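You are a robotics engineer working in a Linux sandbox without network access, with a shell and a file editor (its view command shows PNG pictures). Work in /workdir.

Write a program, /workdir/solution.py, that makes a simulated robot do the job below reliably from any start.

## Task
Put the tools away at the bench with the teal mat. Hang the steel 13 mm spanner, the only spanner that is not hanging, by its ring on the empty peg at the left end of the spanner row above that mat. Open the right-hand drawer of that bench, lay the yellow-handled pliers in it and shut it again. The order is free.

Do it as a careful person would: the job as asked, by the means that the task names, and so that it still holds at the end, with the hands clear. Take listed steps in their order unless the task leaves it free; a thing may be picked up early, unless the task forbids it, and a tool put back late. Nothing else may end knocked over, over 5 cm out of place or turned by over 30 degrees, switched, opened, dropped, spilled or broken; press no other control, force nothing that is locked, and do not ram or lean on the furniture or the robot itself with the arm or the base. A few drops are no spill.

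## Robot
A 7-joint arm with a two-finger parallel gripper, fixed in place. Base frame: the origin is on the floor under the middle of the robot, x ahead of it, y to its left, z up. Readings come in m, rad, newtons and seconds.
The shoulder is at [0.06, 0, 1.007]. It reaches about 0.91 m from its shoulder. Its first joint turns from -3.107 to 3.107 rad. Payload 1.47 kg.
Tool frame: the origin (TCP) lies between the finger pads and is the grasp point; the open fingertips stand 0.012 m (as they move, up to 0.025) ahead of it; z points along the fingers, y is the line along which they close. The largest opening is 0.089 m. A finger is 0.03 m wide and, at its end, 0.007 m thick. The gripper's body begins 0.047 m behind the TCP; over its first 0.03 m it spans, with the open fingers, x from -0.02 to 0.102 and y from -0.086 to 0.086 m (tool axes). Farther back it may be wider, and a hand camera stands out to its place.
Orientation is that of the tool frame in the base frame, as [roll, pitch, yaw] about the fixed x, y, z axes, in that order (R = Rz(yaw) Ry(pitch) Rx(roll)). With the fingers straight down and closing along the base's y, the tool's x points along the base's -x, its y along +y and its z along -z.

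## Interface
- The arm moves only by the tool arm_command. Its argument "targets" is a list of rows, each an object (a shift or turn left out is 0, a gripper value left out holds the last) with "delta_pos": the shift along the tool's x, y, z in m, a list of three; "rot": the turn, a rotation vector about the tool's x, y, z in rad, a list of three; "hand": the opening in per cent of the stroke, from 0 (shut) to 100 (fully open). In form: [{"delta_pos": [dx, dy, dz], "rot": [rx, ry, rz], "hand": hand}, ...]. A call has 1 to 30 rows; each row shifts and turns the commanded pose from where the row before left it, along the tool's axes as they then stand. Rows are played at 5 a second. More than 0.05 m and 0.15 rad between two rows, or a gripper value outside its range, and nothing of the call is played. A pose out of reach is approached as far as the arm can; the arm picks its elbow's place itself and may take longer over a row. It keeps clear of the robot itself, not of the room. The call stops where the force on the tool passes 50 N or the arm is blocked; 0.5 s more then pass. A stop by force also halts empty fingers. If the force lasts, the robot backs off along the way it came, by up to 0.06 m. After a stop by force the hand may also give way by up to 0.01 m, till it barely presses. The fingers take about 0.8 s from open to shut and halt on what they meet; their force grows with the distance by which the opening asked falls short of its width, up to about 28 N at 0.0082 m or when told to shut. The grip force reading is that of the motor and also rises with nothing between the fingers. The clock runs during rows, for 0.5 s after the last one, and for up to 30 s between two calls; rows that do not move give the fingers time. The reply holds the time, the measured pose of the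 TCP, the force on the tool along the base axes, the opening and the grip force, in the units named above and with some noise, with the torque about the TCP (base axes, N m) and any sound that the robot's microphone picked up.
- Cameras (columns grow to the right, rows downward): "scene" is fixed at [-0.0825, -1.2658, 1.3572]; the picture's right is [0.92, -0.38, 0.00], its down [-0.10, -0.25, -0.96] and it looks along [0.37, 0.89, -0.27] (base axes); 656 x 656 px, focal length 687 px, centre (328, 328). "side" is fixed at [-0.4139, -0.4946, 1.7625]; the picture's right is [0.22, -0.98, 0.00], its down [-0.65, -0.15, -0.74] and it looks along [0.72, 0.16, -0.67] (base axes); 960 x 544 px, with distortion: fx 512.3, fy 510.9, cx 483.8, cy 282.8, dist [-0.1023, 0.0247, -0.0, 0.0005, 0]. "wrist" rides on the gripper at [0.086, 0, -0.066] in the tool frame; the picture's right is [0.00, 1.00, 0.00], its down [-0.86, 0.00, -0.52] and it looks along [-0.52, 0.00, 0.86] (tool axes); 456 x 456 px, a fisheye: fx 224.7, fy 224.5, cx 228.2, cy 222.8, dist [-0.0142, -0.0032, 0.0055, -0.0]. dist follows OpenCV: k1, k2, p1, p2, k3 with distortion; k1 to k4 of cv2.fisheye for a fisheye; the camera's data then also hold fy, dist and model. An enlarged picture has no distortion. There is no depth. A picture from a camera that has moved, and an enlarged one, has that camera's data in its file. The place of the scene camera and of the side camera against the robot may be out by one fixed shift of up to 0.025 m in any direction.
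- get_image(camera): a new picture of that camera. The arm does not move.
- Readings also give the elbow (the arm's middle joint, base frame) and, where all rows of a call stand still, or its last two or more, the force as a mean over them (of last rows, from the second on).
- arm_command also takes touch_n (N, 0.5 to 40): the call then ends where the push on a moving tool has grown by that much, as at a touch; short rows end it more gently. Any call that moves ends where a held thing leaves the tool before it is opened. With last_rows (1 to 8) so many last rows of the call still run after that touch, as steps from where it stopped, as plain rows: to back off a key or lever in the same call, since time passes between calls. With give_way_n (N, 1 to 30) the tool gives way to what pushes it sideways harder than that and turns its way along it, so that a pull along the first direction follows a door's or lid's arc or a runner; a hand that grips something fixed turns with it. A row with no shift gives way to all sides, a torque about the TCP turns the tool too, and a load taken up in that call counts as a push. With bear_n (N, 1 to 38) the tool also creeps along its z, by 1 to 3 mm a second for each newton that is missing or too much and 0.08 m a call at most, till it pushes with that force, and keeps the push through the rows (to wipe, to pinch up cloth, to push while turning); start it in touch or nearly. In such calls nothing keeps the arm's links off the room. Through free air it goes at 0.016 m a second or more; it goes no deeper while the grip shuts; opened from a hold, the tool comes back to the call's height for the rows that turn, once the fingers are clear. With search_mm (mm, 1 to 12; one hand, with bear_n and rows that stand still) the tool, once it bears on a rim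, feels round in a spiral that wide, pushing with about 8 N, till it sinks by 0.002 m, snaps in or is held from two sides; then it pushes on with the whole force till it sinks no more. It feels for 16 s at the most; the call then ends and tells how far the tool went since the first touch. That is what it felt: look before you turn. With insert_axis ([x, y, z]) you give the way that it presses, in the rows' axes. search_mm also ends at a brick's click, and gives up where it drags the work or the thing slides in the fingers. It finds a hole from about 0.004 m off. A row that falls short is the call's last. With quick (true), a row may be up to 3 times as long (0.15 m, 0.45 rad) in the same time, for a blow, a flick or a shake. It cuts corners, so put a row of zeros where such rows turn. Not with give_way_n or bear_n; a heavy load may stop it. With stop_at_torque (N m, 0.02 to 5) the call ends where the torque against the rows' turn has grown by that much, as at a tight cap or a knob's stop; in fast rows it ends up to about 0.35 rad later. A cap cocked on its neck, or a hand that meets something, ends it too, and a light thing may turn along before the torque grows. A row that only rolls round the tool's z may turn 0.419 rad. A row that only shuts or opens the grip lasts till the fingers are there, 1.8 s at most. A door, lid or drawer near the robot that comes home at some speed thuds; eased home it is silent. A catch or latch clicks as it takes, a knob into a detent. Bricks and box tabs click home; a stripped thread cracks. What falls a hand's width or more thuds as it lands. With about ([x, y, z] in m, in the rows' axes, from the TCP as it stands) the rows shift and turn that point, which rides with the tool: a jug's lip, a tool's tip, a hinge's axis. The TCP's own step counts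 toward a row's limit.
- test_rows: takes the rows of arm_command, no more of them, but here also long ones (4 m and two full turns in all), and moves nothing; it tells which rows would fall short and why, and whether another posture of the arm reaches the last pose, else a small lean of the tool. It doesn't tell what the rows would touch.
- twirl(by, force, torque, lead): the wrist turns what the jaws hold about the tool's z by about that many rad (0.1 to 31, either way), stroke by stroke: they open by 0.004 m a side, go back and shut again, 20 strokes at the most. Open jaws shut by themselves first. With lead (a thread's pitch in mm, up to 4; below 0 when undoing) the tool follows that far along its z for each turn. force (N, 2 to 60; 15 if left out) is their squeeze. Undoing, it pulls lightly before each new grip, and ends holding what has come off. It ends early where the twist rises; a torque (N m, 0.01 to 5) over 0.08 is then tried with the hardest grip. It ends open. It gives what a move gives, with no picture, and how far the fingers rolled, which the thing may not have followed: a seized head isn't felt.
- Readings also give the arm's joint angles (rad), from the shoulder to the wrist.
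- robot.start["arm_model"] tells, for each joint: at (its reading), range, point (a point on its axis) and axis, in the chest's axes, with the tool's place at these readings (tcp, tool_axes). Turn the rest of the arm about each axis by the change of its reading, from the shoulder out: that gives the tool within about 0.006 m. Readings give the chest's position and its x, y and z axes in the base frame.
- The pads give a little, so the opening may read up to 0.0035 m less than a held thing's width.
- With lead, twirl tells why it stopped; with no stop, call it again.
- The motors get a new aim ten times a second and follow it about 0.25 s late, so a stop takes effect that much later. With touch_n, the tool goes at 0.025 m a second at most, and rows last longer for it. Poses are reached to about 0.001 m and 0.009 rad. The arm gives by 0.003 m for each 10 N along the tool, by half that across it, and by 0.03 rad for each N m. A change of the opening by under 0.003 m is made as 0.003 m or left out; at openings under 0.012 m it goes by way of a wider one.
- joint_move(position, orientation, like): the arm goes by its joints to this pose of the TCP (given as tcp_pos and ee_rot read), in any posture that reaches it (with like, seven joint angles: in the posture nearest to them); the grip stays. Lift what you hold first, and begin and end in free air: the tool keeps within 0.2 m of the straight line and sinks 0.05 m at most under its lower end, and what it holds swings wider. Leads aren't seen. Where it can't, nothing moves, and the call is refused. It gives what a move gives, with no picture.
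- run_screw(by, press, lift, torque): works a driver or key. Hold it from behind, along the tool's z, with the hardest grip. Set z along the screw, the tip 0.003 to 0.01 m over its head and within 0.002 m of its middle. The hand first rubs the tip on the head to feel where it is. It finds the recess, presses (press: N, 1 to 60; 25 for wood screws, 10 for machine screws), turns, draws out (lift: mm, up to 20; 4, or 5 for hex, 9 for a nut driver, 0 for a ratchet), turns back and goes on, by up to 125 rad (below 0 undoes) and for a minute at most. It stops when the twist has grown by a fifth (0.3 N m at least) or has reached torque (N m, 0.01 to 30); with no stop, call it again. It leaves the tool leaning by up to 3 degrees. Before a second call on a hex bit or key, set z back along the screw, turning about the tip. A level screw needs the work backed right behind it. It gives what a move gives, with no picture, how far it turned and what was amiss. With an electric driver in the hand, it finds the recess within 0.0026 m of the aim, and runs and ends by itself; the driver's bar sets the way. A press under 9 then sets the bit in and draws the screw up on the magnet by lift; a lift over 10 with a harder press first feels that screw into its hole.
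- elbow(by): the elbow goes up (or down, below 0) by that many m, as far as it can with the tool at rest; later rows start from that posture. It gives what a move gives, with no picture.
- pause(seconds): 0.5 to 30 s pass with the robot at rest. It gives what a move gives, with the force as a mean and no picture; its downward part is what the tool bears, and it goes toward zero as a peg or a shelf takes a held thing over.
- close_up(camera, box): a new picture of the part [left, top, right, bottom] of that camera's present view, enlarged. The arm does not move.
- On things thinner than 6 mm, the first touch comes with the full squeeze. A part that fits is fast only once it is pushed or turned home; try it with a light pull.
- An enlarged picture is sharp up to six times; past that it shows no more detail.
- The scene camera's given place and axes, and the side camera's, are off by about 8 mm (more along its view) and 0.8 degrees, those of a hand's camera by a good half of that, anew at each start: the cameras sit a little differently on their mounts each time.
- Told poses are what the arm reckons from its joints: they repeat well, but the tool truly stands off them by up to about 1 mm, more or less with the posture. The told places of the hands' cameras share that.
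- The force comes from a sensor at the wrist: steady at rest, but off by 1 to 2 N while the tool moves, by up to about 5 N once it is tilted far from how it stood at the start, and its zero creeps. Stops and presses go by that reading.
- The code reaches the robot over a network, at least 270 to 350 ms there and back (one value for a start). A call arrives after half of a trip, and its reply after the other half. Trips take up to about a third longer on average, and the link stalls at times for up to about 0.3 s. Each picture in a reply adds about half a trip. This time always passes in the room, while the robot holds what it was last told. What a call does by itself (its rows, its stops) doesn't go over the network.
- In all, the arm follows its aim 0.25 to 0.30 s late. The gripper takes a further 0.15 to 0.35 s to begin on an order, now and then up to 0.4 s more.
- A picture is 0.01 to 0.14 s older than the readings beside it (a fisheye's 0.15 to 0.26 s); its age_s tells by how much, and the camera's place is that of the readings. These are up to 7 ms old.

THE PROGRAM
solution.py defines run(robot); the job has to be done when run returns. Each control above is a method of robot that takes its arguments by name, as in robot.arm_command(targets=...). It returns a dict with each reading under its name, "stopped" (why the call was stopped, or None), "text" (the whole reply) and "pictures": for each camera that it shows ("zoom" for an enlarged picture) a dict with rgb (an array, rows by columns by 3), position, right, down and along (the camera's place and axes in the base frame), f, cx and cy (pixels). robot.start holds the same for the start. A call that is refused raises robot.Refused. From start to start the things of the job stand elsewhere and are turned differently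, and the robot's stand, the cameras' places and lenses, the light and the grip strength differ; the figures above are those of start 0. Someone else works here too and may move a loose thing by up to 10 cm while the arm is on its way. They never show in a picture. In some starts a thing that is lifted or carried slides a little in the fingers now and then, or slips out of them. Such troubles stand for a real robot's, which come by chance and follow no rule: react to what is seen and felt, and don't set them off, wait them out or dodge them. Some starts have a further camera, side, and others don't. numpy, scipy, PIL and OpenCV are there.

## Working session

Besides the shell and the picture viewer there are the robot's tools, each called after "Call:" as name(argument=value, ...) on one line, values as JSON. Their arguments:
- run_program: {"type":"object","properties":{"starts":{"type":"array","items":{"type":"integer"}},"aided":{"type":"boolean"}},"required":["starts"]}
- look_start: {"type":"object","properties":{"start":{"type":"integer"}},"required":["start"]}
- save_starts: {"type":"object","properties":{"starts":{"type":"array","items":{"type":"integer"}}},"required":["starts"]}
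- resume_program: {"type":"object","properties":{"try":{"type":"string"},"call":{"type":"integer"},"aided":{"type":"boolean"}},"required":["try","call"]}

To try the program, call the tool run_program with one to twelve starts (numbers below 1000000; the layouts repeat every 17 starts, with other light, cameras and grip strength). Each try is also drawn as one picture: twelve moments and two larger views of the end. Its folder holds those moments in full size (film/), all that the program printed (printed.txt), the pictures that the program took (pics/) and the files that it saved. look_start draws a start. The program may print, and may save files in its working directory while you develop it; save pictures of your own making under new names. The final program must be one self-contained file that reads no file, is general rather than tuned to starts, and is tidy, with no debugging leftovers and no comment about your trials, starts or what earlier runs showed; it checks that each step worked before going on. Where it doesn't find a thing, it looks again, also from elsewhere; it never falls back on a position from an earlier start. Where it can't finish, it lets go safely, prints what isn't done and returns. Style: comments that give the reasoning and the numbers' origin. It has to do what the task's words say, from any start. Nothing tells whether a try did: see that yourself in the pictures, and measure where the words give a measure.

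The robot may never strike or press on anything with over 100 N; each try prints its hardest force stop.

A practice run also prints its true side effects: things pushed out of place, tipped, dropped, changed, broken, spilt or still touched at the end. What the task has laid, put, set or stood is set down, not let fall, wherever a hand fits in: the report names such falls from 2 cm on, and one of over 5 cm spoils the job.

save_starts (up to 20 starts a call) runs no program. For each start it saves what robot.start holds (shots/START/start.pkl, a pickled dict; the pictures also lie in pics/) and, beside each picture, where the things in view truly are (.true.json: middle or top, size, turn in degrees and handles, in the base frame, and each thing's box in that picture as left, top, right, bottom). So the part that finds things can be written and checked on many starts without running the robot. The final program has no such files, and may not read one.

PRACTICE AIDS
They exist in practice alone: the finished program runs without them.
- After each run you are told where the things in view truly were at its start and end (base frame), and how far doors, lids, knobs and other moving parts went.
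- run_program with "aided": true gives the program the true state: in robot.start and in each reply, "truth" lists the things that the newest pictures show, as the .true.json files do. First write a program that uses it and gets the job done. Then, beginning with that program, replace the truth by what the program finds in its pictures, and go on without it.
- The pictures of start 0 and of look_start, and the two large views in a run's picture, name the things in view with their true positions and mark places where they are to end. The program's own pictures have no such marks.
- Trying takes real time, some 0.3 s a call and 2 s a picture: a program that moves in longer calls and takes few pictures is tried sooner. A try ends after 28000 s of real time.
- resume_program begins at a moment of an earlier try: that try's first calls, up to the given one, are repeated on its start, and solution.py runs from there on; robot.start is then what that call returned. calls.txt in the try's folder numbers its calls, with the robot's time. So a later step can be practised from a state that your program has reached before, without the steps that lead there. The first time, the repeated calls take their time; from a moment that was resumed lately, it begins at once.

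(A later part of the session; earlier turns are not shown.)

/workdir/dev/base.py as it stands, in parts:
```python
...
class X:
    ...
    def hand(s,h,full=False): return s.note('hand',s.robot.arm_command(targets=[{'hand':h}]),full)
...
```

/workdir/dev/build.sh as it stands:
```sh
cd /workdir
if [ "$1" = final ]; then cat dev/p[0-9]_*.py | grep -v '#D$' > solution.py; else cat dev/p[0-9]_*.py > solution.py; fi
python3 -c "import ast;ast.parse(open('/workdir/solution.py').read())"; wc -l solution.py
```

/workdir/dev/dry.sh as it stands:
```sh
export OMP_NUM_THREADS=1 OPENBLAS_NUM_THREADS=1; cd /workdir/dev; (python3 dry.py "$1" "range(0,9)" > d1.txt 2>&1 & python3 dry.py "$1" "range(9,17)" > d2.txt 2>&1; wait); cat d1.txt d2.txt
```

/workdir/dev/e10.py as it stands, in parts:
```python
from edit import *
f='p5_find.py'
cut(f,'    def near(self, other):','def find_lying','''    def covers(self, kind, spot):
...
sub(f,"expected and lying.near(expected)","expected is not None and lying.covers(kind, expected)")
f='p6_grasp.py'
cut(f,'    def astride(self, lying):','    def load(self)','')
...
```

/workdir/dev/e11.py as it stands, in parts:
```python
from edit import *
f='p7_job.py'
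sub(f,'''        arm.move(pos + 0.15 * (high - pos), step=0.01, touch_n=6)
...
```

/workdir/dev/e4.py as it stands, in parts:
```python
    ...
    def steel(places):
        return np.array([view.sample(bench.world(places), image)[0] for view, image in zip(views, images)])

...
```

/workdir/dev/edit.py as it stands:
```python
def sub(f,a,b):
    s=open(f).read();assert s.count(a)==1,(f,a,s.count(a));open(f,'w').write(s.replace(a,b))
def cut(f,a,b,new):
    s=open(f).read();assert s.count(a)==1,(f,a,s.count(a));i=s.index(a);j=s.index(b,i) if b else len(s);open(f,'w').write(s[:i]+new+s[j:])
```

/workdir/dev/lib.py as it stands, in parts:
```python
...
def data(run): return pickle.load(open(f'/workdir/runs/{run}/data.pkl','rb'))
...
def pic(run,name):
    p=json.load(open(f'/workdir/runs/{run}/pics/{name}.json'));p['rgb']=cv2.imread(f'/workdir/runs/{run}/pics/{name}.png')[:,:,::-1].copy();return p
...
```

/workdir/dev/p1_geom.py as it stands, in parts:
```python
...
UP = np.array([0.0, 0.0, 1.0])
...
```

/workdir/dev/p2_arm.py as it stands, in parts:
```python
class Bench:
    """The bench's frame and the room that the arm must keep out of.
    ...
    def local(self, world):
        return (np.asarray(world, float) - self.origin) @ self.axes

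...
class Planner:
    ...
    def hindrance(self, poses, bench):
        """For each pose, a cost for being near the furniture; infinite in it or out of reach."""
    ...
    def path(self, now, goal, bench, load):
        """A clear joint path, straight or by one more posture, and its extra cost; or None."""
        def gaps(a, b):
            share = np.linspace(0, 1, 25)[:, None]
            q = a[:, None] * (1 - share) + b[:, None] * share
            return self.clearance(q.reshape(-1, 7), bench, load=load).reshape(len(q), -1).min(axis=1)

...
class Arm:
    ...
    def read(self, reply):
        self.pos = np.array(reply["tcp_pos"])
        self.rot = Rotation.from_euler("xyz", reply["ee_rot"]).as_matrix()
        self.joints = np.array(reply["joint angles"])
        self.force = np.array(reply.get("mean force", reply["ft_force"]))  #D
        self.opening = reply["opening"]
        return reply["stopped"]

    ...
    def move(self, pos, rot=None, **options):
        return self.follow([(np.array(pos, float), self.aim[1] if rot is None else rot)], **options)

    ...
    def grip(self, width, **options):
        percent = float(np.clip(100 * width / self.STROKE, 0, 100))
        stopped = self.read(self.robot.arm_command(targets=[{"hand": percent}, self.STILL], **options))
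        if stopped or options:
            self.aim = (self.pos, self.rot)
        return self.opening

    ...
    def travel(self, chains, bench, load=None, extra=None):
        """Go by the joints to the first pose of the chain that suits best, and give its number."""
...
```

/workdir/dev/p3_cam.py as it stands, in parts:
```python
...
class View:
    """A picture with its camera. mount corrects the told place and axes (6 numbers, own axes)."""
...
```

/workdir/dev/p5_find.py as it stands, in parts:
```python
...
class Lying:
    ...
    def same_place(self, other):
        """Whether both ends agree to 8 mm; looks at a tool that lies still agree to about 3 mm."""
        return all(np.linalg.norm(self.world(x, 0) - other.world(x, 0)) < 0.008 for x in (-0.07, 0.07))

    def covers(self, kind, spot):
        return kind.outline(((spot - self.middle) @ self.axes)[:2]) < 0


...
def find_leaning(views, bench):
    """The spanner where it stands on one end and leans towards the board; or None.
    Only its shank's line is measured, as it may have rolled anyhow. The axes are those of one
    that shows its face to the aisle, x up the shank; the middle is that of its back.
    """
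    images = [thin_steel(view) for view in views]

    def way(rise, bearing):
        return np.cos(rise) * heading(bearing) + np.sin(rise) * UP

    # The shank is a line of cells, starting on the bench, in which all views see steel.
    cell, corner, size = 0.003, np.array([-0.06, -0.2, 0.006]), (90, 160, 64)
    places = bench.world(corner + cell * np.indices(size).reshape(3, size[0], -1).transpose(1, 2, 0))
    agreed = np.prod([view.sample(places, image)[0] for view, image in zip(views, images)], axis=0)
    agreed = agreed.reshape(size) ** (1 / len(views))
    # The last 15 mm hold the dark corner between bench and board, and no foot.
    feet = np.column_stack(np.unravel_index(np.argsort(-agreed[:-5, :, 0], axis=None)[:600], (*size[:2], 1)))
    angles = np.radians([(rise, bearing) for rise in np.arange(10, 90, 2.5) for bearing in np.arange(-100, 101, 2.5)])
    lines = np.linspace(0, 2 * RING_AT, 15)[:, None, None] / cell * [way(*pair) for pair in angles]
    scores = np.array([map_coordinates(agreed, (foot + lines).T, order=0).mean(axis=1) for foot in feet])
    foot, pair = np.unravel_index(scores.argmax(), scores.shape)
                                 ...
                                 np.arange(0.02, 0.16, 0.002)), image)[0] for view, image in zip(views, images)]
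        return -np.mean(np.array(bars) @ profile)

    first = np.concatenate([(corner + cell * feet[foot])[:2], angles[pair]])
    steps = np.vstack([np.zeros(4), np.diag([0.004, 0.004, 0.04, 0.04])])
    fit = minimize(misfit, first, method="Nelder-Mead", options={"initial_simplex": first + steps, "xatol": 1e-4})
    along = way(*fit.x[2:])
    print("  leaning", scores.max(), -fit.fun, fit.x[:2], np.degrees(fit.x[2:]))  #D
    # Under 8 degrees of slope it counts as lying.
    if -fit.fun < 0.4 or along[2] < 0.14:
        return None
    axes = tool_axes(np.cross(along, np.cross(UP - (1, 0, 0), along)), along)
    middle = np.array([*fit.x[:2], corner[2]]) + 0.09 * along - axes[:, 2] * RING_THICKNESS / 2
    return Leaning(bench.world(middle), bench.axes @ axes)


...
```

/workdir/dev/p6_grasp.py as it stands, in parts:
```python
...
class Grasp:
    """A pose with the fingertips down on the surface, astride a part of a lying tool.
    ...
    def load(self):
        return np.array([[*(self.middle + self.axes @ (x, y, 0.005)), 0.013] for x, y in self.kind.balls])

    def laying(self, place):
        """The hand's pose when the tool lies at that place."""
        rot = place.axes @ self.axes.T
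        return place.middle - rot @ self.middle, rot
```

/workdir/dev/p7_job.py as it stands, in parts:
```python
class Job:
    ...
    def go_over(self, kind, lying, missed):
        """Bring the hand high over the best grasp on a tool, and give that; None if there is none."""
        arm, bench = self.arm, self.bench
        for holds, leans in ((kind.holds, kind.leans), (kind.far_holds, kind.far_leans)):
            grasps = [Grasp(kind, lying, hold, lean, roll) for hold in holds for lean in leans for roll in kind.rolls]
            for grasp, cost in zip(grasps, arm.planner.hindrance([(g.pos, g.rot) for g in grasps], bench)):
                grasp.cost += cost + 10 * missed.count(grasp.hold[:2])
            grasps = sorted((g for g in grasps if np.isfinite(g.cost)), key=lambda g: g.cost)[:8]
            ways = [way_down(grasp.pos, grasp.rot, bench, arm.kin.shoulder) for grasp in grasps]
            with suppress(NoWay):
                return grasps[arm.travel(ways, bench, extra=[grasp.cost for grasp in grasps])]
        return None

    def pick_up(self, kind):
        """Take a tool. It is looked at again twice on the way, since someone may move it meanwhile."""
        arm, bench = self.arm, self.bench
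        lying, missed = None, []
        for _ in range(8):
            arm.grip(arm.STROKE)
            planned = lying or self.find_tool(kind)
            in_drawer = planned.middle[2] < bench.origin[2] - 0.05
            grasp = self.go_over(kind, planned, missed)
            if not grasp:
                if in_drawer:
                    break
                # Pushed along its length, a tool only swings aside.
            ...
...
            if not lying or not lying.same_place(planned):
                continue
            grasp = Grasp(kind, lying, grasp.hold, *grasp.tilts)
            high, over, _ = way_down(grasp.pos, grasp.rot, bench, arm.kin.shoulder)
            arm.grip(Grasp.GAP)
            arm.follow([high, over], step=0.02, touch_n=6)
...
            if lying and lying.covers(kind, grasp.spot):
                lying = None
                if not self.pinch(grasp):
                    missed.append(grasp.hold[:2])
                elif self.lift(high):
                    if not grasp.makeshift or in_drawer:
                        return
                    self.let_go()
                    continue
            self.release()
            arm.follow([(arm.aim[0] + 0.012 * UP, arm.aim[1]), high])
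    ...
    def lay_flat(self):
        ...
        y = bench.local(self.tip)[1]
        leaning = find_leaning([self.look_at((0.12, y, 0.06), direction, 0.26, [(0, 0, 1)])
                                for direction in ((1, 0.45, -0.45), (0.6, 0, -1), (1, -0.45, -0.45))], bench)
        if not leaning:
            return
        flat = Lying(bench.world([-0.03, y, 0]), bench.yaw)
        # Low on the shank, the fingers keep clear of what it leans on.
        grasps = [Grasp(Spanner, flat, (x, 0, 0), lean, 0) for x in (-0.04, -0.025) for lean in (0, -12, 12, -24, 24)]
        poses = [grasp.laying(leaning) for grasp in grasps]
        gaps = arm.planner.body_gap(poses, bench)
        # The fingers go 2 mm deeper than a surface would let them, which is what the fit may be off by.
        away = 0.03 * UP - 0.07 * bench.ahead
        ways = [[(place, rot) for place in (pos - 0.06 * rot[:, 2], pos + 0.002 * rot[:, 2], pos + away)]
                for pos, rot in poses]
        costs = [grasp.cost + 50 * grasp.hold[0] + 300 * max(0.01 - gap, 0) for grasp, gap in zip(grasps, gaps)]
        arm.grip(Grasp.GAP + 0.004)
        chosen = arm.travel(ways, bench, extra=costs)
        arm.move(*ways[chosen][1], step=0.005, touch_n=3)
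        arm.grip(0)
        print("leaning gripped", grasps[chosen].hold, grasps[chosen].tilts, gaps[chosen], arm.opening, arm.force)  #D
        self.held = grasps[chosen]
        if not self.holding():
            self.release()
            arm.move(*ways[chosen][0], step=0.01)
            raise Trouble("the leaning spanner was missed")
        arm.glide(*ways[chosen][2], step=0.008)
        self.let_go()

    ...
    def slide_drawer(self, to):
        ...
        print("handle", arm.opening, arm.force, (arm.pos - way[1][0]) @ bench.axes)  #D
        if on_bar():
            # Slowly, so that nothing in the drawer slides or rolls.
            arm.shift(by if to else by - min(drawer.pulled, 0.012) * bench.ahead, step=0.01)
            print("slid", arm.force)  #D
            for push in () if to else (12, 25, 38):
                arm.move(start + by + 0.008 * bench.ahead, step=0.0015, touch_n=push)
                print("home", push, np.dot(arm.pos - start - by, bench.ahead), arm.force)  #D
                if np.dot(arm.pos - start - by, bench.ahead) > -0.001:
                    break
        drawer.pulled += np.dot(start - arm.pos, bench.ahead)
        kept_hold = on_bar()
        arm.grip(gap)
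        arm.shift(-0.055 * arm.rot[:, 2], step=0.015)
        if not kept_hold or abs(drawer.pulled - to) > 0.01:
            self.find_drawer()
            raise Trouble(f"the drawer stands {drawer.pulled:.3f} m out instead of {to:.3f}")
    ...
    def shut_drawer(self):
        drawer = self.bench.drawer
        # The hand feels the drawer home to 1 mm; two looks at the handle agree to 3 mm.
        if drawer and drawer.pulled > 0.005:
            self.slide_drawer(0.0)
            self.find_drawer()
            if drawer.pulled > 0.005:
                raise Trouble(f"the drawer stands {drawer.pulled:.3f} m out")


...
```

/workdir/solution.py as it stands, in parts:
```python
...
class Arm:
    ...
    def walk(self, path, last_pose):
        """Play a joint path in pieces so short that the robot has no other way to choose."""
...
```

```bash
cd /workdir && sh dev/logs.sh 025 | cut -c1-1900
```

```text
== 025_start37
fit 79.8572 379; h0.7972,-0.232,-0.136,-0.12; mp(-0.031 -0.102 337|0.80); pliers grasp (-0.024, -0.021, 17) (0, 0); mp(-0.033 -0.101 337|0.79); mp(0.019 -0.118 336|0.76); pliers grasp (-0.024, -0.021, 17) (0, 0); mp(0.019 -0.118 336|0.78); mp(0.019 -0.119 336|0.61); touched 0.0021; lifted 0.0099 ; laid [-0.3426 -0.116 -0.119 ] 0.0006 ; mp(-0.320 -0.095 2|0.60); home 12 0.0006 ; h0.7985,-0.2334,-0.137,-0.119; tip [0.1605 0.057 0.3853]; ms(-0.099 0.102 82|0.72); spanner grasp (-0.015, 0, 0) (0, 0); ms(-0.099 0.101 82|0.79); ms(-0.099 0.101 82|0.66); touched 0.0017; lifted 0.0122 ; joined 0; r(0.8278, 1.0000) 0.29; moved [-0.0004 -0.0006 0.0008]; r(0.7916, 1.0000) 0.30; moved [ 0.0001 -0.0001 0.0001]; glint 0.2616 [-0. -0.0002 0.0004]; threaded 4 ; lowered 0.0061; Done: the spanner hangs on its peg and the pliers lie in the shut drawer.
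== 025_start38
fit 64.6081 402; h0.8321,-0.233,-0.137,-0.12; mp(-0.060 -0.161 199|0.75); pliers grasp (-0.024, -0.021, 197) (0, 0); mp(-0.062 -0.161 200|0.79); mp(-0.061 -0.159 198|0.53); touched 0.0012; lifted 0.0099 ; laid [-0.3168 -0.0738 -0.119 ] 8.7863e-05 ; mp(-0.324 -0.104 211|0.60); home 12 -0.0013 ; home 25 -0.0013 ; home 38 -0.0013 ; h0.8020,-0.2334,-0.137,-0.12; tip [0.1609 0.056 0.3851]; ms(-0.026 0.080 183|0.78); spanner grasp (-0.015, 0, 0) (0, 0); ms(-0.026 0.080 183|0.80); ms(-0.026 0.080 183|0.75); touched 0.0013; lifted 0.012 0; joined 0; r(0.8042, 0.9500) 0.32; moved [0.0014 0.0003 0.002 ]; r(0.7663, 1.0000) 0.28; moved [-0. -0.0001 -0.0002]; glint 0.2905 [-0. 0.0001 0.0007]; threaded 4 ; lowered 0.0054; Done: the spanner hangs on its peg and the pliers lie in the shut drawer.
== 025_start39
fit 63.8985 398; h0.8349,-0.234,-0.136,-0.12; mp(0.016 -0.101 11|0.80); pliers grasp (-0.024, 0.021, -17) (23, 0); mp(0.015 -0.101 11|0.80); mp(0.015 -0.100 12|0.49); touched 0.0011; lifted 0.01 0.; laid [-0.3062 -0.0794 -0.1151] -1.0448e-05 ; mp(-0.307 -0.111 314|0.67); home 12 -0.0011 ; home 25 -0.0009 ; h0.8072,-0.234,-0.136,-0.12; tip [0.161 0.0555 0.3847]; ms(-0.037 0.043 133|0.80); spanner grasp (-0.015, 0, 0) (0, -3); ms(-0.035 0.043 132|0.80); ms(-0.035 0.043 132|0.74); touched 0.0011; lifted 0.012 0; joined 0; r(0.8138, 1.0000) 0.43; moved [-0.0018 0. 0.0001]; r(0.7991, 1.0000) 0.48; moved [0.0001 0.0003 0.0001]; glint 0.1906 [0. 0. 0.0003]; threaded 4 ; lowered 0.0060; Done: the spanner hangs on its peg and the pliers lie in the shut drawer.
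== 025_start40
fit 115.2445 399; h0.8278,-0.236,-0.136,-0.12; mp(-0.014 -0.160 291|0.81); pliers grasp (-0.024, -0.021, 17) (8, 0); mp(-0.014 -0.159 291|0.80); mp(-0.014 -0.160 291|0.57); touched 0.0012; lifted 0.01 0.; laid [-0.3359 -0.1158 -0.1172] 0.0007 ; mp(-0.314 -0.095 1|0.68); home 12 -0.0015 ; home 25 -0.0013 ; home 38 -0.0013 ; h0.8063,-0.2343,-0.137,-0.12; tip [0.1602 0.0557 0.3841]; ms(-0.017 0.103 179|0.77); spanner grasp (-0.015, 0, 0) (0, 0); ms(-0.017 0.102 180|0.78); ms(-0.017 0.103 180|0.76); touched 0.0016; lifted 0.0119 ; joined 0; r(0.7888, 1.0000) 0.32; moved [-0.001 0.0001 0.0016]; r(0.7941, 1.0000) 0.25; moved [-0.0003 0.0001 0.0002]; glint 0.2344 [-0. 0.0004 0.0011]; threaded 4 ; lowered 0.0059; Done: the spanner hangs on its peg and the pliers lie in the shut drawer.
== 025_start41
fit 88.8704 396; h0.8342,-0.232,-0.137,-0.12; mp(-0.013 -0.110 -4|0.80); pliers grasp (-0.024, 0.021, -17) (8, 0); mp(-0.014 -0.110 356|0.79); mp(-0.002 -0.039 11|0.35); mp(-0.003 -0.040 11|0.81); pliers grasp (-0.024, 0.021, -17) (0, 0); mp(-0.003 -0.040 11|0.79); mp(-0.002 -0.039 12|0.56); touched 0.0007; lifted 0.0 0.0; mp(-0.004 -0.037 10|0.81); pliers grasp (-0.024, 0.021, -17) (0, 0); mp(-0.004 -0.037 10|0.79); mp(-0.003 -0.037 10|0.56); touched 0.0009; lifted 0.0101 ; laid [-0.3202 -0.0818 -0.119 ] -0.0002 ; mp(-0.311 -0.112 329|0.69); home 12 -0.0002 ; h0.8251,-0.2323,-0.137,-0.12; tip [0.1614 0.0561 0.3855]; ms(-0.062 0.107 12|0.63); spanner grasp (-0.015, 0, 0) (0, 0); ms(-0.062 0.108 11|0.82); ms(-0.062 0.108 12|0.74); touched 0.0009; lifted 0.012 0; joined 0; r(0.8205, 1.0000) 0.35; moved [-0.0008 -0.0003 0.0017]; r(0.7764, 1.0000) 0.27; moved [-0.0003 -0.0004 0.0002]; glint 0.2604 [0. 0.0002 0. ]; threaded 4 ; lowered 0.0059; Done: the spanner hangs on its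 peg and the pliers lie in the shut drawer.
== 025_start42
fit 218.0891 402; h0.7968,-0.23,-0.136,-0.122; mp(0.029 -0.096 254|0.79); pliers grasp (-0.024, -0.021, 17) (30, 0); mp(0.027 -0.096 254|0.79); mp(-0.017 -0.078 312|0.13); mp(-0.026 -0.010 242|0.79); pliers grasp (-0.024, -0.021, 17) (0, 0); mp(-0.027 -0.010 242|0.77); mp(-0.028 -0.011 242|0.55); touched 0.0017; lifted 0.0104 ; laid [-0.3411 -0.116 -0.121 ] 0.0030 ; laid [-0.3411 -0.116 -0.121 ] 0.0027 ; mp(-0.320 -0.096 1|0.66); home 12 0.0001 ; h0.8025,-0.2339,-0.135,-0.121; tip [0.162 0.0562 0.3861]; ms(-0.034 0.097 0|0.69); spanner grasp (-0.015, 0, 0) (0, 0); ms(-0.034 0.096 0|0.81); ms(-0.035 0.096 0|0.72); touched 0.0017; lifted 0.012 0; joined 0; r(0.8258, 1.0000) 0.38; moved [-0.0005 0.0018 0.0004]; r(0.8075, 1.0000) 0.36; moved [ 0.0003 -0.0001 -0.0001]; glint 0.2558 [0. 0.0002 0.0005]; threaded 4 ; lowered 0.0060; Done: the spanner hangs on its peg and the pliers lie in the shut drawer.
== 025_start43
fit 89.7067 398; h0.8135,-0.232,-0.137,-0.121; mp(0.001 -0.056 69|0.76); pliers grasp (-0.024, 0.021, -17) (16, -4); mp(0.000 -0.057 69|0.77); mp(0.001 -0.056 70|0.54); touched 0.0003; lifted 0.0099 ; laid [-0.3177 -0.0813 -0.1156] 0.0003 ; mp(-0.309 -0.113 329|0.69); home 12 0.0005 ; h0.8175,-0.2324,-0.136,-0.121; tip [0.1609 0.0552 0.3839]; ms(-0.107 0.134 94|0.72); spanner grasp (-0.015, 0, 0) (0, 0); ms(-0.107 0.132 94|0.80); ms(-0.106 0.131 94|0.70); touched 0.0004; lifted 0.012 0; joined 0; r(0.8216, 1.0000) 0.33; moved [-0.0003 0.0009 0.0012]; r(0.7613, 1.0000) 0.36; moved [ 0. -0.0001 0.0001]; glint 0.2130 [-0. 0.0002 0.0006]; threaded 4 ; lowered 0.0056; Done: the spanner hangs on its peg and the pliers lie in the shut drawer.
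== 025_start44
fit 94.2500 376; h0.8455,-0.233,-0.137,-0.119; mp(-0.061 -0.139 112|0.77); pliers grasp (-0.024, -0.021, 197) (23, 0); mp(-0.062 -0.140 113|0.82); mp(-0.060 -0.140 112|0.48); touched 0.0017; lifted 0.0099 ; laid [-0.2991 -0.0693 -0.1141] -0.0001 ; mp(-0.316 -0.099 196|0.64); home 12 9.9999e-05 ; h0.8201,-0.2339,-0.138,-0.119; tip [0.1615 0.056 0.3859]; ms(-0.018 0.081 250|0.80); spanner grasp (-0.015, 0, 0) (0, 0); ms(-0.019 0.081 250|0.81); ms(-0.019 0.081 250|0.73); touched 0.0018; lifted 0.012 0; lost at world [0.3291 0.5612 1.0194] [ 0.001 -0.0238 -0.9997]; stow spanner: a move by the joints ended early (left); leaning 0.6748 0.4476 [-0.0805 0.2625] [-1.333 8.739]; tip [0.1613 0.056 0.3859]; ms(-0.042 0.077 305|0.80); spanner grasp (-0.015, 0, 0) (0, 0); ms(-0.043 0.077 305|0.81); ms(-0.044 0.077 305|0.76); touched 0.0020; lifted 0.012 0; joined 0; r(0.8194, 0.9500) 0.35; moved [-0.0016 0.0009 0.0037]; r(0.7840, 1.0000) 0.32; moved [-0.0002 -0.0002 -0.0002]; glint 0.2424 [0. 0. 0.]; threaded 4 ; lowered 0.0046; Done: the spanner hangs on its peg and the pliers lie in the shut drawer.
== 025_start45
fit 83.4276 402; h0.8250,-0.232,-0.136,-0.12; mp(-0.021 -0.132 266|0.78); pliers grasp (-0.024, -0.021, 17) (16, 0); mp(-0.022 -0.131 266|0.79); mp(-0.022 -0.133 266|0.55); touched 0.0017; lifted 0.0099 ; laid [-0.3111 -0.0922 -0.1158] 0.0007 ; mp(-0.305 -0.065 32|0.60); home 12 7.1213e-05 ; h0.8116,-0.2339,-0.137,-0.119; tip [0.161 0.0566 0.3864]; ms(-0.043 0.073 234|0.80); spanner grasp (-0.015, 0, 0) (0, 0); ms(-0.043 0.073 234|0.80); ms(0.000 0.026 218|0.60); spanner grasp (-0.015, 0, 0) (0, 3); ms(0.001 0.026 218|0.78); ms(0.001 0.027 218|0.75); touched 0.0015; lifted 0.012 0; joined 0; lost at [-0.0547 0.0563 0.1632]; stow spanner: the way up to the peg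 ended early (stopped in row 8: the held thing left the tool; the commanded pose is now the measured one); leaning 0.6507 0.1480 [0.1591 0.0736] [64.6743 90.7361]; tip [0.1614 0.0564 0.3863]; ms(-0.019 0.051 358|0.79); spanner grasp (-0.015, 0, 0) (0, 0); ms(-0.019 0.050 -2|0.81); ms(-0.020 0.051 358|0.72); touched 0.0017; lifted 0.012 0; joined 0; r(0.8091, 1.0000) 0.34; moved [-0.0016 0.0001 0.0012]; r(0.7756, 1.0000) 0.34; moved [ 0.0005 0.0004 -0. ]; glint 0.3219 [0. 0. 0.0003]; threaded 4 ; lowered 0.0050; Done: the spanner hangs on its peg and the pliers lie in the shut drawer.
```

View /workdir/runs/025_start45/film.png

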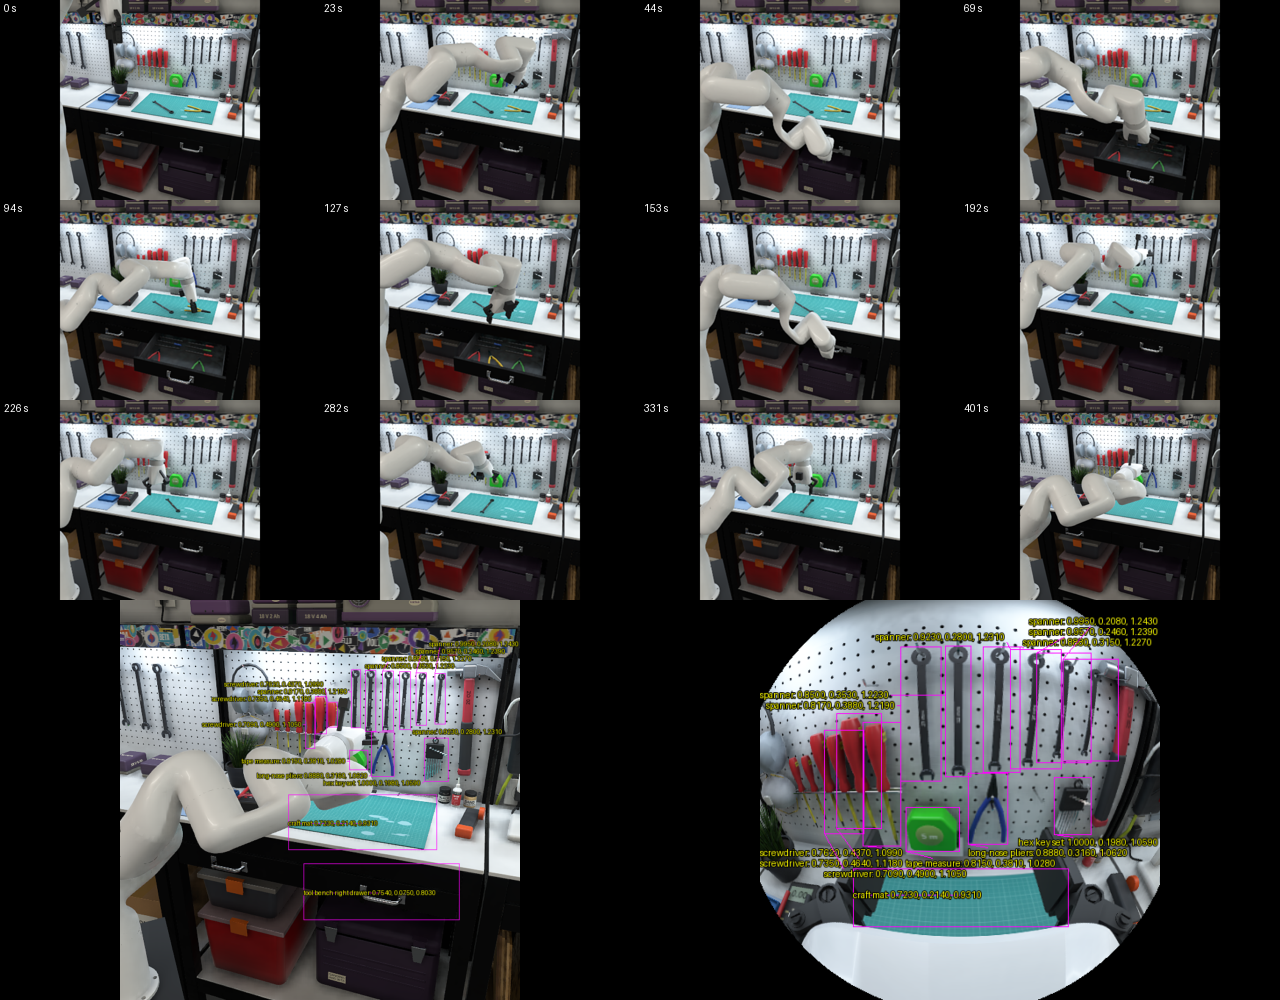

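```bash
cd /workdir/dev && cat > e12.py <<'E'
from edit import *
f='p5_find.py'
sub(f,'''    # The shank is a line of cells, starting on the bench, in which all views see steel.
    cell, corner, size = 0.003, np.array([-0.06, -0.2, 0.006]), (90, 160, 64)
''','''    # The shank is a line of cells, starting on the bench, in which all views see steel. The cells
    # fill the room over the mat and behind it; the multimeter beside it has edges that look alike.
    cell, corner, size = 0.003, np.array([-0.06, -0.14, 0.006]), (90, 120, 64)
''')
f='p7_job.py'
sub(f,"        lying, missed = None, []\n","        lying, missed, doubted = None, [], False\n")
sub(f,'''            if lying and lying.covers(kind, grasp.spot):
                lying = None
''','''            # From so near, the fit may slide along a tool that has not moved. If it differs a
            # second time, it is enough that the tool lies between the fingers.
            if not (lying and (lying.same_place(grasp.source) or doubted and lying.covers(kind, grasp.spot))):
                doubted = True
            else:
                lying = None
''')
sub(f,"bench.ahead) > -0.001:","bench.ahead) > -0.002:")
sub(f,"# The hand feels the drawer home to 1 mm;","# The hand feels the drawer home to 2 mm;")
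cut(f,'''        poses = [grasp.laying(leaning) for grasp in grasps]''','''        arm.move(*ways[chosen][1], step=0.005''','''        grasps = cheapest(grasps, arm.planner.hindrance([grasp.laying(leaning) for grasp in grasps], bench))
        # The fingers go 2 mm deeper than a surface would let them, which is what the fit may be off by.
        away = 0.03 * UP - 0.07 * bench.ahead
        ways = [[(place, rot) for place in (pos - 0.06 * rot[:, 2], pos + 0.002 * rot[:, 2], pos + away)]
                for pos, rot in (grasp.laying(leaning) for grasp in grasps)]
        arm.grip(Grasp.GAP + 0.004)
        chosen = arm.travel(ways, bench, extra=[grasp.cost + 50 * grasp.hold[0] for grasp in grasps])
''')
sub(f,"grasps[chosen].tilts, gaps[chosen], arm.opening","grasps[chosen].tilts, arm.opening")
cut(f,'''            for grasp, cost in zip(grasps, arm.planner.hindrance(''','''            ways = [way_down''','''            hindrance = arm.planner.hindrance([(grasp.pos, grasp.rot) for grasp in grasps], bench)
            grasps = cheapest(grasps, hindrance + [10 * missed.count(grasp.hold[:2]) for grasp in grasps])
''')
f='p6_grasp.py'
s=open(f).read()
s+='''

def cheapest(grasps, extra):
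    """Add extra to the grasps' costs, and give the best eight of those that are possible."""
    for grasp, cost in zip(grasps, extra):
        grasp.cost += cost
    return sorted((grasp for grasp in grasps if np.isfinite(grasp.cost)), key=lambda grasp: grasp.cost)[:8]
'''
open(f,'w').write(s)
E
python3 e12.py && cat > t29.py <<'E'
from lib import *
for run in ['018_start1','018_start12','018_start16','018_start5','018_start2','018_start15','022_start15','025_start44','025_start45']:
    d=data(run if run[:3]!='022' else '018_start15');B=Bench(*d['bench'][:2]);m=d['bench'][2];fs=sorted(glob.glob(f'/workdir/runs/{run}/pics/*_wrist.json'))
    L=[B.local(json.load(open(f))['position']) for f in fs];print(run);n=0
    for k in range(len(fs)-2):
        if abs(L[k][0]+0.099)<0.012 and abs(L[k][1]+0.0425)<0.012 and abs(L[k][2]-0.159)<0.012 and n<4:
            n+=1;find_leaning([View(pic(run,os.path.basename(f)[:-5]),m) for f in fs[k:k+3]],B)
E
python3 t29.py; sh dry.sh "[0,11,20]" 2>&1 | cut -c1-170 | awk '/:|Error|Trace/ || NR%6==0'
```

```text
018_start1
  leaning 0.8307717 0.7738146782927374 [-0.03    0.0537] [12.4077  2.5699]
  leaning 0.6035147 0.35224027705467 [-0.0356 -0.1091] [58.668  82.3181]
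  leaning 0.8850762 0.7293612038616348 [0.0803 0.0687] [52.8967  4.284 ]
  leaning 0.8632834 0.4302126256795938 [0.0915 0.0584] [57.3764 18.3877]
018_start12
  leaning 0.8189827 0.7654446678011128 [-0.0356  0.0557] [11.2269  0.5647]
  leaning 0.94562554 0.6622562255602235 [0.0717 0.0547] [52.1382  2.7948]
018_start16
  leaning 0.8297932 0.7841265281650007 [-0.0279  0.0536] [12.4353  1.6892]
  leaning 0.9066818 0.6071927573423566 [0.0985 0.053 ] [60.6172  0.4013]
  leaning 0.6383478 0.20040597693646367 [0.2028 0.0667] [ 52.818  103.5107]
018_start5
  leaning 0.92818147 0.570556836080317 [0.0702 0.0494] [54.624   3.2608]
  leaning 0.6439564 0.16226598052235677 [0.182  0.0516] [45.7976 85.9904]
  leaning 0.64726603 0.14342055775808224 [0.1605 0.0687] [61.6453 86.5214]
  leaning 0.6437128 0.15517245818414663 [0.18   0.0528] [46.6541 85.8465]
018_start2
  leaning 0.6927423 0.2326171919101464 [0.1861 0.2052] [ 83.7032 -47.2329]
  leaning 0.7017142 0.2357974225443055 [0.1866 0.2015] [ 85.7006 -49.2367]
  leaning 0.7092823 0.23109536212381862 [0.1881 0.2032] [ 85.3949 -51.3352]
  leaning 0.69588363 0.23680320039854608 [0.1835 0.2009] [ 85.2252 -44.1257]
018_start15
  leaning 0.58595246 0.19777718753639745 [0.1958 0.0399] [  58.1737 -102.2298]
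  leaning 0.688326 0.2703288027330046 [0.1776 0.1654] [83.5784 99.933 ]
  leaning 0.68628705 0.24286662896003136 [0.1775 0.1547] [74.4234 76.6667]
  leaning 0.68887806 0.2434829947374427 [0.1771 0.155 ] [74.5989 75.9588]
022_start15
  leaning 0.92386585 0.6023877122194087 [0.0956 0.0562] [62.2571  2.9441]
  leaning 0.9290951 0.5742822048638799 [0.08   0.0572] [57.9296  2.0143]
025_start44
  leaning 0.66576606 0.13873140242553814 [0.1683 0.1155] [72.9609 67.5354]
025_start45
  leaning 0.65075326 0.1480782747697904 [0.1591 0.0736] [64.6743 90.7361]
 4/0 gap 0.007 row thread lim 0.10 look_at travel 25 hi 0.12 t 8 (0, 0) (0, 0) j0
 1/11 gap 0.007 row thread lim 0.41 look_at travel 20 hi 0.00 t 5 [0.10 0.07 238] rake spanner 0.72 (0, 0) j0
 7/11 gap 0.007 row thread lim 0.40 lift travel 22 hi 0.00 t 4 [0.10 0.10 158] (35, 0) laid (0, 0) j0
 4/20 gap 0.007 row thread lim 0.10 look_at travel 19 hi 0.00 t 4 [54 5] ((-0.04, 0, 0), (0, 0)) laid (0, 0) j0
 9/0 gap 0.007 row thread lim 0.45 look_at travel 31 hi 0.13 t 9 (16, -4) (0, 0) j0
15/0 gap 0.007 row thread lim 0.44 look_at travel 26 hi 0.12 t 8 (8, 0) (0, 0) j0
13/11 gap 0.003 row rake lim 0.10 look_at travel 14 hi 0.00 t 5 [0.13 0.01 286] rake spanner 0.70 (0, 0) j0
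11/20 gap 0.007 row thread lim 0.55 look_at travel 24 hi 0.00 t 4 [61 45] ((-0.04, 0, 0), (0, 0)) laid (0, 0) j0
```

```bash
cd /workdir/dev && cat > e13.py <<'E'
from edit import *
f='p5_find.py'
sub(f,'''    # Under 8 degrees of slope it counts as lying.
    if -fit.fun < 0.4 or along[2] < 0.14:
''','''    # In the mean of both scores a shank gives over 0.64, other edges under 0.5. Under 8 degrees
    # of slope it counts as lying.
    if (scores.max() - fit.fun) / 2 < 0.56 or along[2] < 0.14:
''')
E
python3 e13.py; cd ..; sh dev/build.sh final; python3 -m pyflakes solution.py 2>&1 | head; python3 -m pycodestyle --max-line-length=120 solution.py 2>&1 | head -20; awk 'length>120{print FILENAME": "FNR": "length}' solution.py; python3 - <<'E'
import ast,re,collections
src=open('/workdir/solution.py').read();t=ast.parse(src)
names=set()
for n in ast.walk(t):
    if isinstance(n,(ast.FunctionDef,ast.ClassDef)): names.add(n.name)
    if isinstance(n,ast.Name) and isinstance(n.ctx,ast.Store): names.add(n.id)
    if isinstance(n,ast.Attribute) and isinstance(n.ctx,ast.Store): names.add(n.attr)
    if isinstance(n,ast.alias): names.add(n.asname or n.name)
print([n for n in names if len(re.findall(r'\b%s\b'%n,src))<2])
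# locals stored but never loaded; unused args
for f in ast.walk(t):
    if isinstance(f,ast.FunctionDef):
        st={n.id for n in ast.walk(f) if isinstance(n,ast.Name) and isinstance(n.ctx,ast.Store)}|{a.arg for a in f.args.args}
        ld={n.id for n in ast.walk(f) if isinstance(n,ast.Name) and isinstance(n.ctx,ast.Load)}
        if st-ld-{'_','self'}: print(f.name,st-ld-{'_','self'})
E
grep -n "print(" solution.py; sed -n '/^class Job/,/---- The spanner/p' solution.py
```

```text
1695 solution.py
python3.13: No module named pyflakes
python3.13: No module named pycodestyle
['run']
1669:            print(f"{step.__name__.replace('_', ' ')}: {trouble}")
1679:        print(f"Not done: the whole job, since {trouble}.")
1693:            print(f"Not done: {name}, since {trouble}.")
1695:        print("Done: the spanner hangs on its peg and the pliers lie in the shut drawer.")
class Job:
    """The steps of the job. Each raises Trouble if its own check fails, and can be begun again."""

    def __init__(self, robot):
        self.robot, self.arm = robot, Arm(robot)
        self.bench = self.mount = None
        self.tip = None         # the empty peg's tip
        self.held = None        # the Grasp on the tool that is in the hand

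    # ---- Looking

    def look(self):
        # A picture is older than the place told with it, so the arm has to stand still first.
        self.arm.rest()
        return View(self.robot.get_image(camera="wrist")["pictures"]["wrist"], self.mount)

    def close_up(self, place, half):
        """An enlarged wrist picture that reaches half pixels to each side of a place."""
        view = self.look()
        column, row = np.clip(view.project(place), half, len(view.rgb) - half).astype(int).tolist()
        reply = self.robot.close_up(camera="wrist", box=[column - half, row - half, column + half, row + half])
        return View(reply["pictures"]["zoom"], self.mount)

    def look_at(self, target, direction, distance, sides):
        """Target, direction and the sides that the camera may be on are in the bench frame."""
        axes, target = self.bench.axes, self.bench.world(target)
        self.arm.travel([[viewpoint(target, axes @ direction, distance, axes @ side)] for side in sides], self.bench)
        return self.look()

    def first_views(self):
        """The start's pictures, best placed first; then the hand looks round, high over the furniture."""
        pictures = self.robot.start["pictures"]
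        yield from (View(pictures[camera]) for camera in ("wrist", "side", "scene") if camera in pictures)
        arm, shoulder = self.arm, self.arm.kin.shoulder
        pos, rot = arm.aim
        for angle in (0, 0.5, 1.0, 1.5, 1.0, 0.5, 0, -0.5, -1.0):
            arm.glide(shoulder + turn(UP, angle) @ (pos - shoulder), turn(UP, angle) @ rot)
            yield self.look()

    def survey(self):
        """Find the bench by its mat, then measure it and the wrist camera's mount."""
        shoulder = self.arm.kin.shoulder
        guesses = (rough_bench(view, shoulder, USUAL_BENCH_HEIGHT) for view in self.first_views())
        self.bench = self.bench or next(filter(None, guesses), None)
        if not self.bench:
            raise Trouble("no teal mat was seen")
        # The first look stands back, since a fixed camera may have put the mat 0.1 m wrong.
        view = self.look_at((0, 0, 0), (0.9, 0, -1), 0.4, [(1, 0, 0), (-1, 0, 0)])
        self.bench = rough_bench(view, shoulder, self.bench.origin[2]) or self.bench
        views = [view] + [self.look_at((0, 0, 0), direction, 0.33, sides) for direction, sides in (
            ((0.7, 0, -1), [(-1, 0, 0)]), ((0.45, -0.5, -1), [(0, 1, 0), (0, -1, 0)]),
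            ((0.35, 0.45, -1), [(1, 0, 0)]))]
        fit = fit_bench([view.picture for view in views], self.bench)
        if not fit:
            raise Trouble("the mat's edges could not be measured")
        self.bench, self.mount = fit

    def facing_board(self, lens):
        """The level pose that has the camera at that place of the bench frame."""
        rot = tool_axes(self.bench.ahead, UP)
        return self.bench.world(lens) - rot @ LENS, rot

    def find_peg(self):
        arm, bench = self.arm, self.bench
        for back, height in ((-0.08, 0.33), (-0.05, 0.36), (-0.11, 0.30)):
            poses = [self.facing_board((back, y, height)) for y in (-0.07, 0.05)]
            arm.travel([poses], bench)
            first = self.look()
            arm.glide(*poses[1])
            near = next_peg([first, self.look()], bench)
            if near is None:
                continue
            # Three close-ups level with the tip, from so far off that the fingers stay clear of it.
            poses = [self.facing_board(bench.local(near) + (-0.125, y, 0)) for y in (0.06, 0, -0.05)]
            poses.append((poses[-1][0] + bench.axes @ (-0.1, 0, -0.06), poses[-1][1]))
            arm.travel([poses], bench)
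            views = []
            for pose in poses[1:]:
                views.append(self.close_up(near, 35))
                arm.glide(*pose)
            tip = peg_tip(views, bench, near)
            if tip is not None:
                return tip
        raise Trouble("the empty peg was not seen")

    def find_tool(self, kind):
        """Look over the mat, then to its sides, its back and the open drawer for what may have fallen."""
        for target, slant in (((0, 0, 0), 0.4), ((0, 0.17, 0), 0.5), ((0, -0.17, 0), 0.6), ((0.1, 0, 0), 1.1)):
            view = self.look_at(target, (slant, 0, -1), 0.27, [(1, 0, 0), (0, 1, 0), (0, -1, 0)])
            lying = find_lying(view, self.arm.opening, self.bench, kind)
            if not lying and kind is Pliers:
                lying = self.pliers_in_drawer()
            if lying:
                return lying
            # A spanner that has fallen may stand on its narrow edge; a push from the side lays it flat.
            standing = kind is Spanner and find_lying(view, self.arm.opening, self.bench, SpannerOnEdge)
            if standing:
                self.rake(kind, standing, [standing.world(0, y) for y in (-0.05, 0.05)])
        raise Trouble(f"no {kind.name} could be seen")

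    # ---- Taking and laying

    # How near to the arm a tool is fetched: more than its half length from the bench's edge.
    NEAR_SIDE = -0.06

    def holding(self):
        """Whether the shut fingers have something between them."""
        return self.held is not None and 0.002 < self.arm.opening < Grasp.GAP - 0.004

    def release(self):
        """Open the fingers at a surface."""
        # The spanner's shank is 4 mm thick. Held by that, it stands on its edge and is tipped flat.
        on_edge = self.holding() and self.arm.opening < 0.007
        self.arm.grip(Grasp.GAP)
        self.held = None
        if on_edge:
            self.arm.rest()
            self.arm.shift(0.004 * UP)
            self.arm.shift(0.022 * unit(self.arm.rot[:, 1] * (1, 1, 0)), step=0.004, touch_n=8)

    def touch_down(self, pos, push, step):
        """Lower the hand to a little under pos till it is pushed back; gives its height over pos."""
        self.arm.rest()
        self.arm.move(pos - 0.008 * UP, step=step, touch_n=push)
        return self.arm.pos[2] - pos[2]

    def go_over(self, kind, lying, missed):
        """Bring the hand high over the best grasp on a tool, and give that; None if there is none."""
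        arm, bench = self.arm, self.bench
        for holds, leans in ((kind.holds, kind.leans), (kind.far_holds, kind.far_leans)):
            grasps = [Grasp(kind, lying, hold, lean, roll) for hold in holds for lean in leans for roll in kind.rolls]
            hindrance = arm.planner.hindrance([(grasp.pos, grasp.rot) for grasp in grasps], bench)
            grasps = cheapest(grasps, hindrance + [10 * missed.count(grasp.hold[:2]) for grasp in grasps])
            ways = [way_down(grasp.pos, grasp.rot, bench, arm.kin.shoulder) for grasp in grasps]
            with suppress(NoWay):
                return grasps[arm.travel(ways, bench, extra=[grasp.cost for grasp in grasps])]
        return None

    def pick_up(self, kind):
        """Take a tool. It is looked at again twice on the way, since someone may move it meanwhile."""
        arm, bench = self.arm, self.bench
        lying, missed, doubted = None, [], False
        for _ in range(8):
            arm.grip(arm.STROKE)
            planned = lying or self.find_tool(kind)
            in_drawer = planned.middle[2] < bench.origin[2] - 0.05
            grasp = self.go_over(kind, planned, missed)
            if not grasp:
                if in_drawer:
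                    break
                # Pushed along its length, a tool only swings aside.
                goals = bench.world([(self.NEAR_SIDE, y, 0) for y in (-0.14, -0.05, 0.04, 0.13)])
                self.rake(kind, planned, goals[np.abs(unit(goals - planned.middle) @ planned.axes[:, 0]) < 0.75])
                lying = None
                continue
            lying = find_lying(self.look(), arm.opening, bench, kind, in_drawer, grasp.spot)
            if not lying or not lying.same_place(planned):
                continue
            grasp = Grasp(kind, lying, grasp.hold, *grasp.tilts)
            high, over, _ = way_down(grasp.pos, grasp.rot, bench, arm.kin.shoulder)
            arm.grip(Grasp.GAP)
            arm.follow([high, over], step=0.02, touch_n=6)
            lying = find_lying(self.look(), arm.opening, bench, kind, in_drawer, grasp.spot)
            # From so near, the fit may slide along a tool that has not moved. If it differs a
            # second time, it is enough that the tool lies between the fingers.
            if not (lying and (lying.same_place(grasp.source) or doubted and lying.covers(kind, grasp.spot))):
                doubted = True
            else:
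                lying = None
                if not self.pinch(grasp):
                    missed.append(grasp.hold[:2])
                elif self.lift(high):
                    if not grasp.makeshift or in_drawer:
                        return
                    self.let_go()
                    continue
            self.release()
            arm.follow([(arm.aim[0] + 0.012 * UP, arm.aim[1]), high])
        raise Trouble(f"the {kind.name} could not be picked up")

    def pinch(self, grasp):
        """Feel for the surface and shut the fingers just clear of it; tells whether they have the tool."""
        self.touch_down(grasp.pos, 3, 0.0015)
        self.arm.shift(0.0012 * UP)
        self.arm.grip(0)
        self.held = grasp
        return abs(self.arm.opening - grasp.kind.width) < 0.003

    def lift(self, high):
        """Rise, gently at first; tells whether the tool came along."""
        arm = self.arm
        if not arm.shift(0.03 * UP, step=0.008):
            arm.move(*high, step=0.02)
        arm.rest()
        return self.holding()

    def rake(self, kind, lying, goals):
        """Push a tool that no grasp fits towards one of the goals, with the side of the shut fingers."""
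        arm, bench = self.arm, self.bench
        span = np.arange(-0.12, 0.12, 0.004)
        ways, costs = [], []
        for goal in goals:
            inward, stroke = unit(goal - lying.middle), min(np.linalg.norm(goal - lying.middle), 0.09)
            # The fingers start in a free spot just behind a part of the tool, in line with its
            # middle if that can be, so that it turns little.
            spots = grid(np.zeros(3), inward, np.cross(UP, inward), span, span).reshape(-1, 3)
            free, ahead = (kind.outline(((spots + by * inward) @ lying.axes)[:, :2]) for by in (0, 0.024))
            spots = spots[(free > 0.012) & (np.abs(ahead) < 0.002)]
            worth = stroke - np.abs(np.cross(spots, inward)[:, 2]) - abs(bench.local(goal)[1] - 0.04) / 4
            for lean in (25, 40, 55, 65):
                rot = tool_axes(-UP, -inward) @ turn([0, 1, 0], np.radians(lean))
                poses = [(lying.middle + spot - rot @ (-FINGER_WIDTH / 2, 0, FINGER_REACH), rot) for spot in spots]
                cost = arm.planner.hindrance(poses, bench) + lean / 10 - 100 * worth
                if np.isfinite(cost).any():
                    pos = poses[cost.argmin()][0]
                    # A leaning finger overhangs the tool, so it comes down along its own length.
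                    ways.append([(place, rot) for place in (pos + 0.08 * rot[:, 2] / rot[2, 2], pos,
                                                            pos + stroke * inward)])
                    costs.append(cost.min())
        if not ways:
            raise Trouble(f"the {kind.name} lay out of reach")
        arm.grip(0)
        (high, rot), (pos, _), (end, _) = ways[arm.travel(ways, bench, extra=costs)]
        arm.move(pos + 0.004 * UP, step=0.005, touch_n=6)
        height = self.touch_down(pos, 3, 0.0015)
        # Beside the mat, the fingers stay above its edge so as not to drag it along.
        arm.shift((0.0015 + max(-height, 0)) * UP)
        arm.shift(end - pos, step=0.005, touch_n=15)
        arm.shift(0.6 * (high - pos) - 0.004 * unit(end - pos), step=0.01)
        arm.grip(arm.STROKE)

    def lay_down(self, places):
        """Set the held tool down at the best of the (place, cost) pairs that leave the hand room."""
        arm, bench, grasp = self.arm, self.bench, self.held
        poses = [grasp.laying(place) for place, _ in places]
        gaps = arm.planner.body_gap(poses, bench)
        costs = np.array([cost for _, cost in places]) + 80 * np.maximum(0.025 - gaps, 0)
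        # The best place for each eighth of a turn, so that the wrist has a choice.
        choices = {}
        for k in np.argsort(costs):
            if gaps[k] > 0.005:
                choices.setdefault(int(places[k][0].yaw // (np.pi / 4)) % 8, k)
        if not choices:
            raise Trouble(f"the hand has no room to lay the {grasp.kind.name} down")
        choices = list(choices.values())
        # It comes straight down from 70 mm over the bench, where even a tilted tool clears the edge.
        ways = [[(poses[k][0] + (bench.origin[2] + 0.07 - places[k][0].middle[2]) * UP, poses[k][1]), poses[k]]
                for k in choices]
        high, (pos, _) = ways[arm.travel(ways, bench, grasp.load(), [costs[k] for k in choices])]
        if pos[2] + 0.07 < high[0][2] - 0.001:
            arm.glide(pos + 0.07 * UP, step=0.02)
        # A tool that has tilted in the fingers lands on one end; a firmer push turns it flat.
        for push in (5, 12, 20):
            height = self.touch_down(pos, push, 0.003)
            if height < 0.003 or not self.holding():
                break
        landed = self.holding() and height < 0.012
        if landed:
            self.release()
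        arm.move(arm.aim[0] + 0.02 * UP, step=0.008)
        arm.move(*high)
        if not landed:
            raise Trouble(f"the {grasp.kind.name} did not come to lie flat")

    def let_go(self):
        """Set down a tool that is still held: where it lay, or a hand's width nearer if that was far off."""
        arm, bench = self.arm, self.bench
        arm.rest()
        if self.holding():
            source = self.held.source
            x, y, z = bench.local(source.middle)
            if z > -0.05 and (self.held.makeshift or x > 0.02):
                x, y, _ = bench.local(source.middle + 0.11 * unit((arm.kin.shoulder - source.middle) * (1, 1, 0)))
                x = max(x, self.NEAR_SIDE)
            self.lay_down([(Lying(bench.world([x + dx, y + dy, z]), source.yaw), 50 * np.hypot(dx, dy))
                           for dx, dy in ((0, 0), (-0.03, 0), (0, 0.03), (0, -0.03))])
        self.held = None

    # ---- The spanner
```

```bash
cd /workdir/dev && cat > e14.py <<'E'
from edit import *
f='p7_job.py'
sub(f,'''            if not (lying and (lying.same_place(grasp.source) or doubted and lying.covers(kind, grasp.spot))):
                doubted = True
            else:
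''','''            there = lying and (lying.same_place(grasp.source) or doubted and lying.covers(kind, grasp.spot))
            doubted = not there
            if there:
''')
sub(f,'''            worth = stroke''','''            # A long stroke is worth most, and one towards the mat's middle, under the peg.
            worth = stroke''')
sub(f,'''            for lean in (25, 40, 55, 65):
''','''            # The more the hand leans, the farther it reaches and the more room it leaves at the board.
            for lean in (25, 40, 55, 65):
''')
sub(f,'''            if z > -0.05 and (self''','''            # Not from the drawer; beyond x = 0.02 the shelf and the board begin to cramp the hand.
            if z > -0.05 and (self''')
E
python3 e14.py; cd ..; sh dev/build.sh final; ls shots | wc -l; ls shots | sort -n | tr '\n' ' '
```

```text
1698 solution.py
17
0 1 2 3 4 5 6 7 8 9 10 11 12 13 14 15 16 
```

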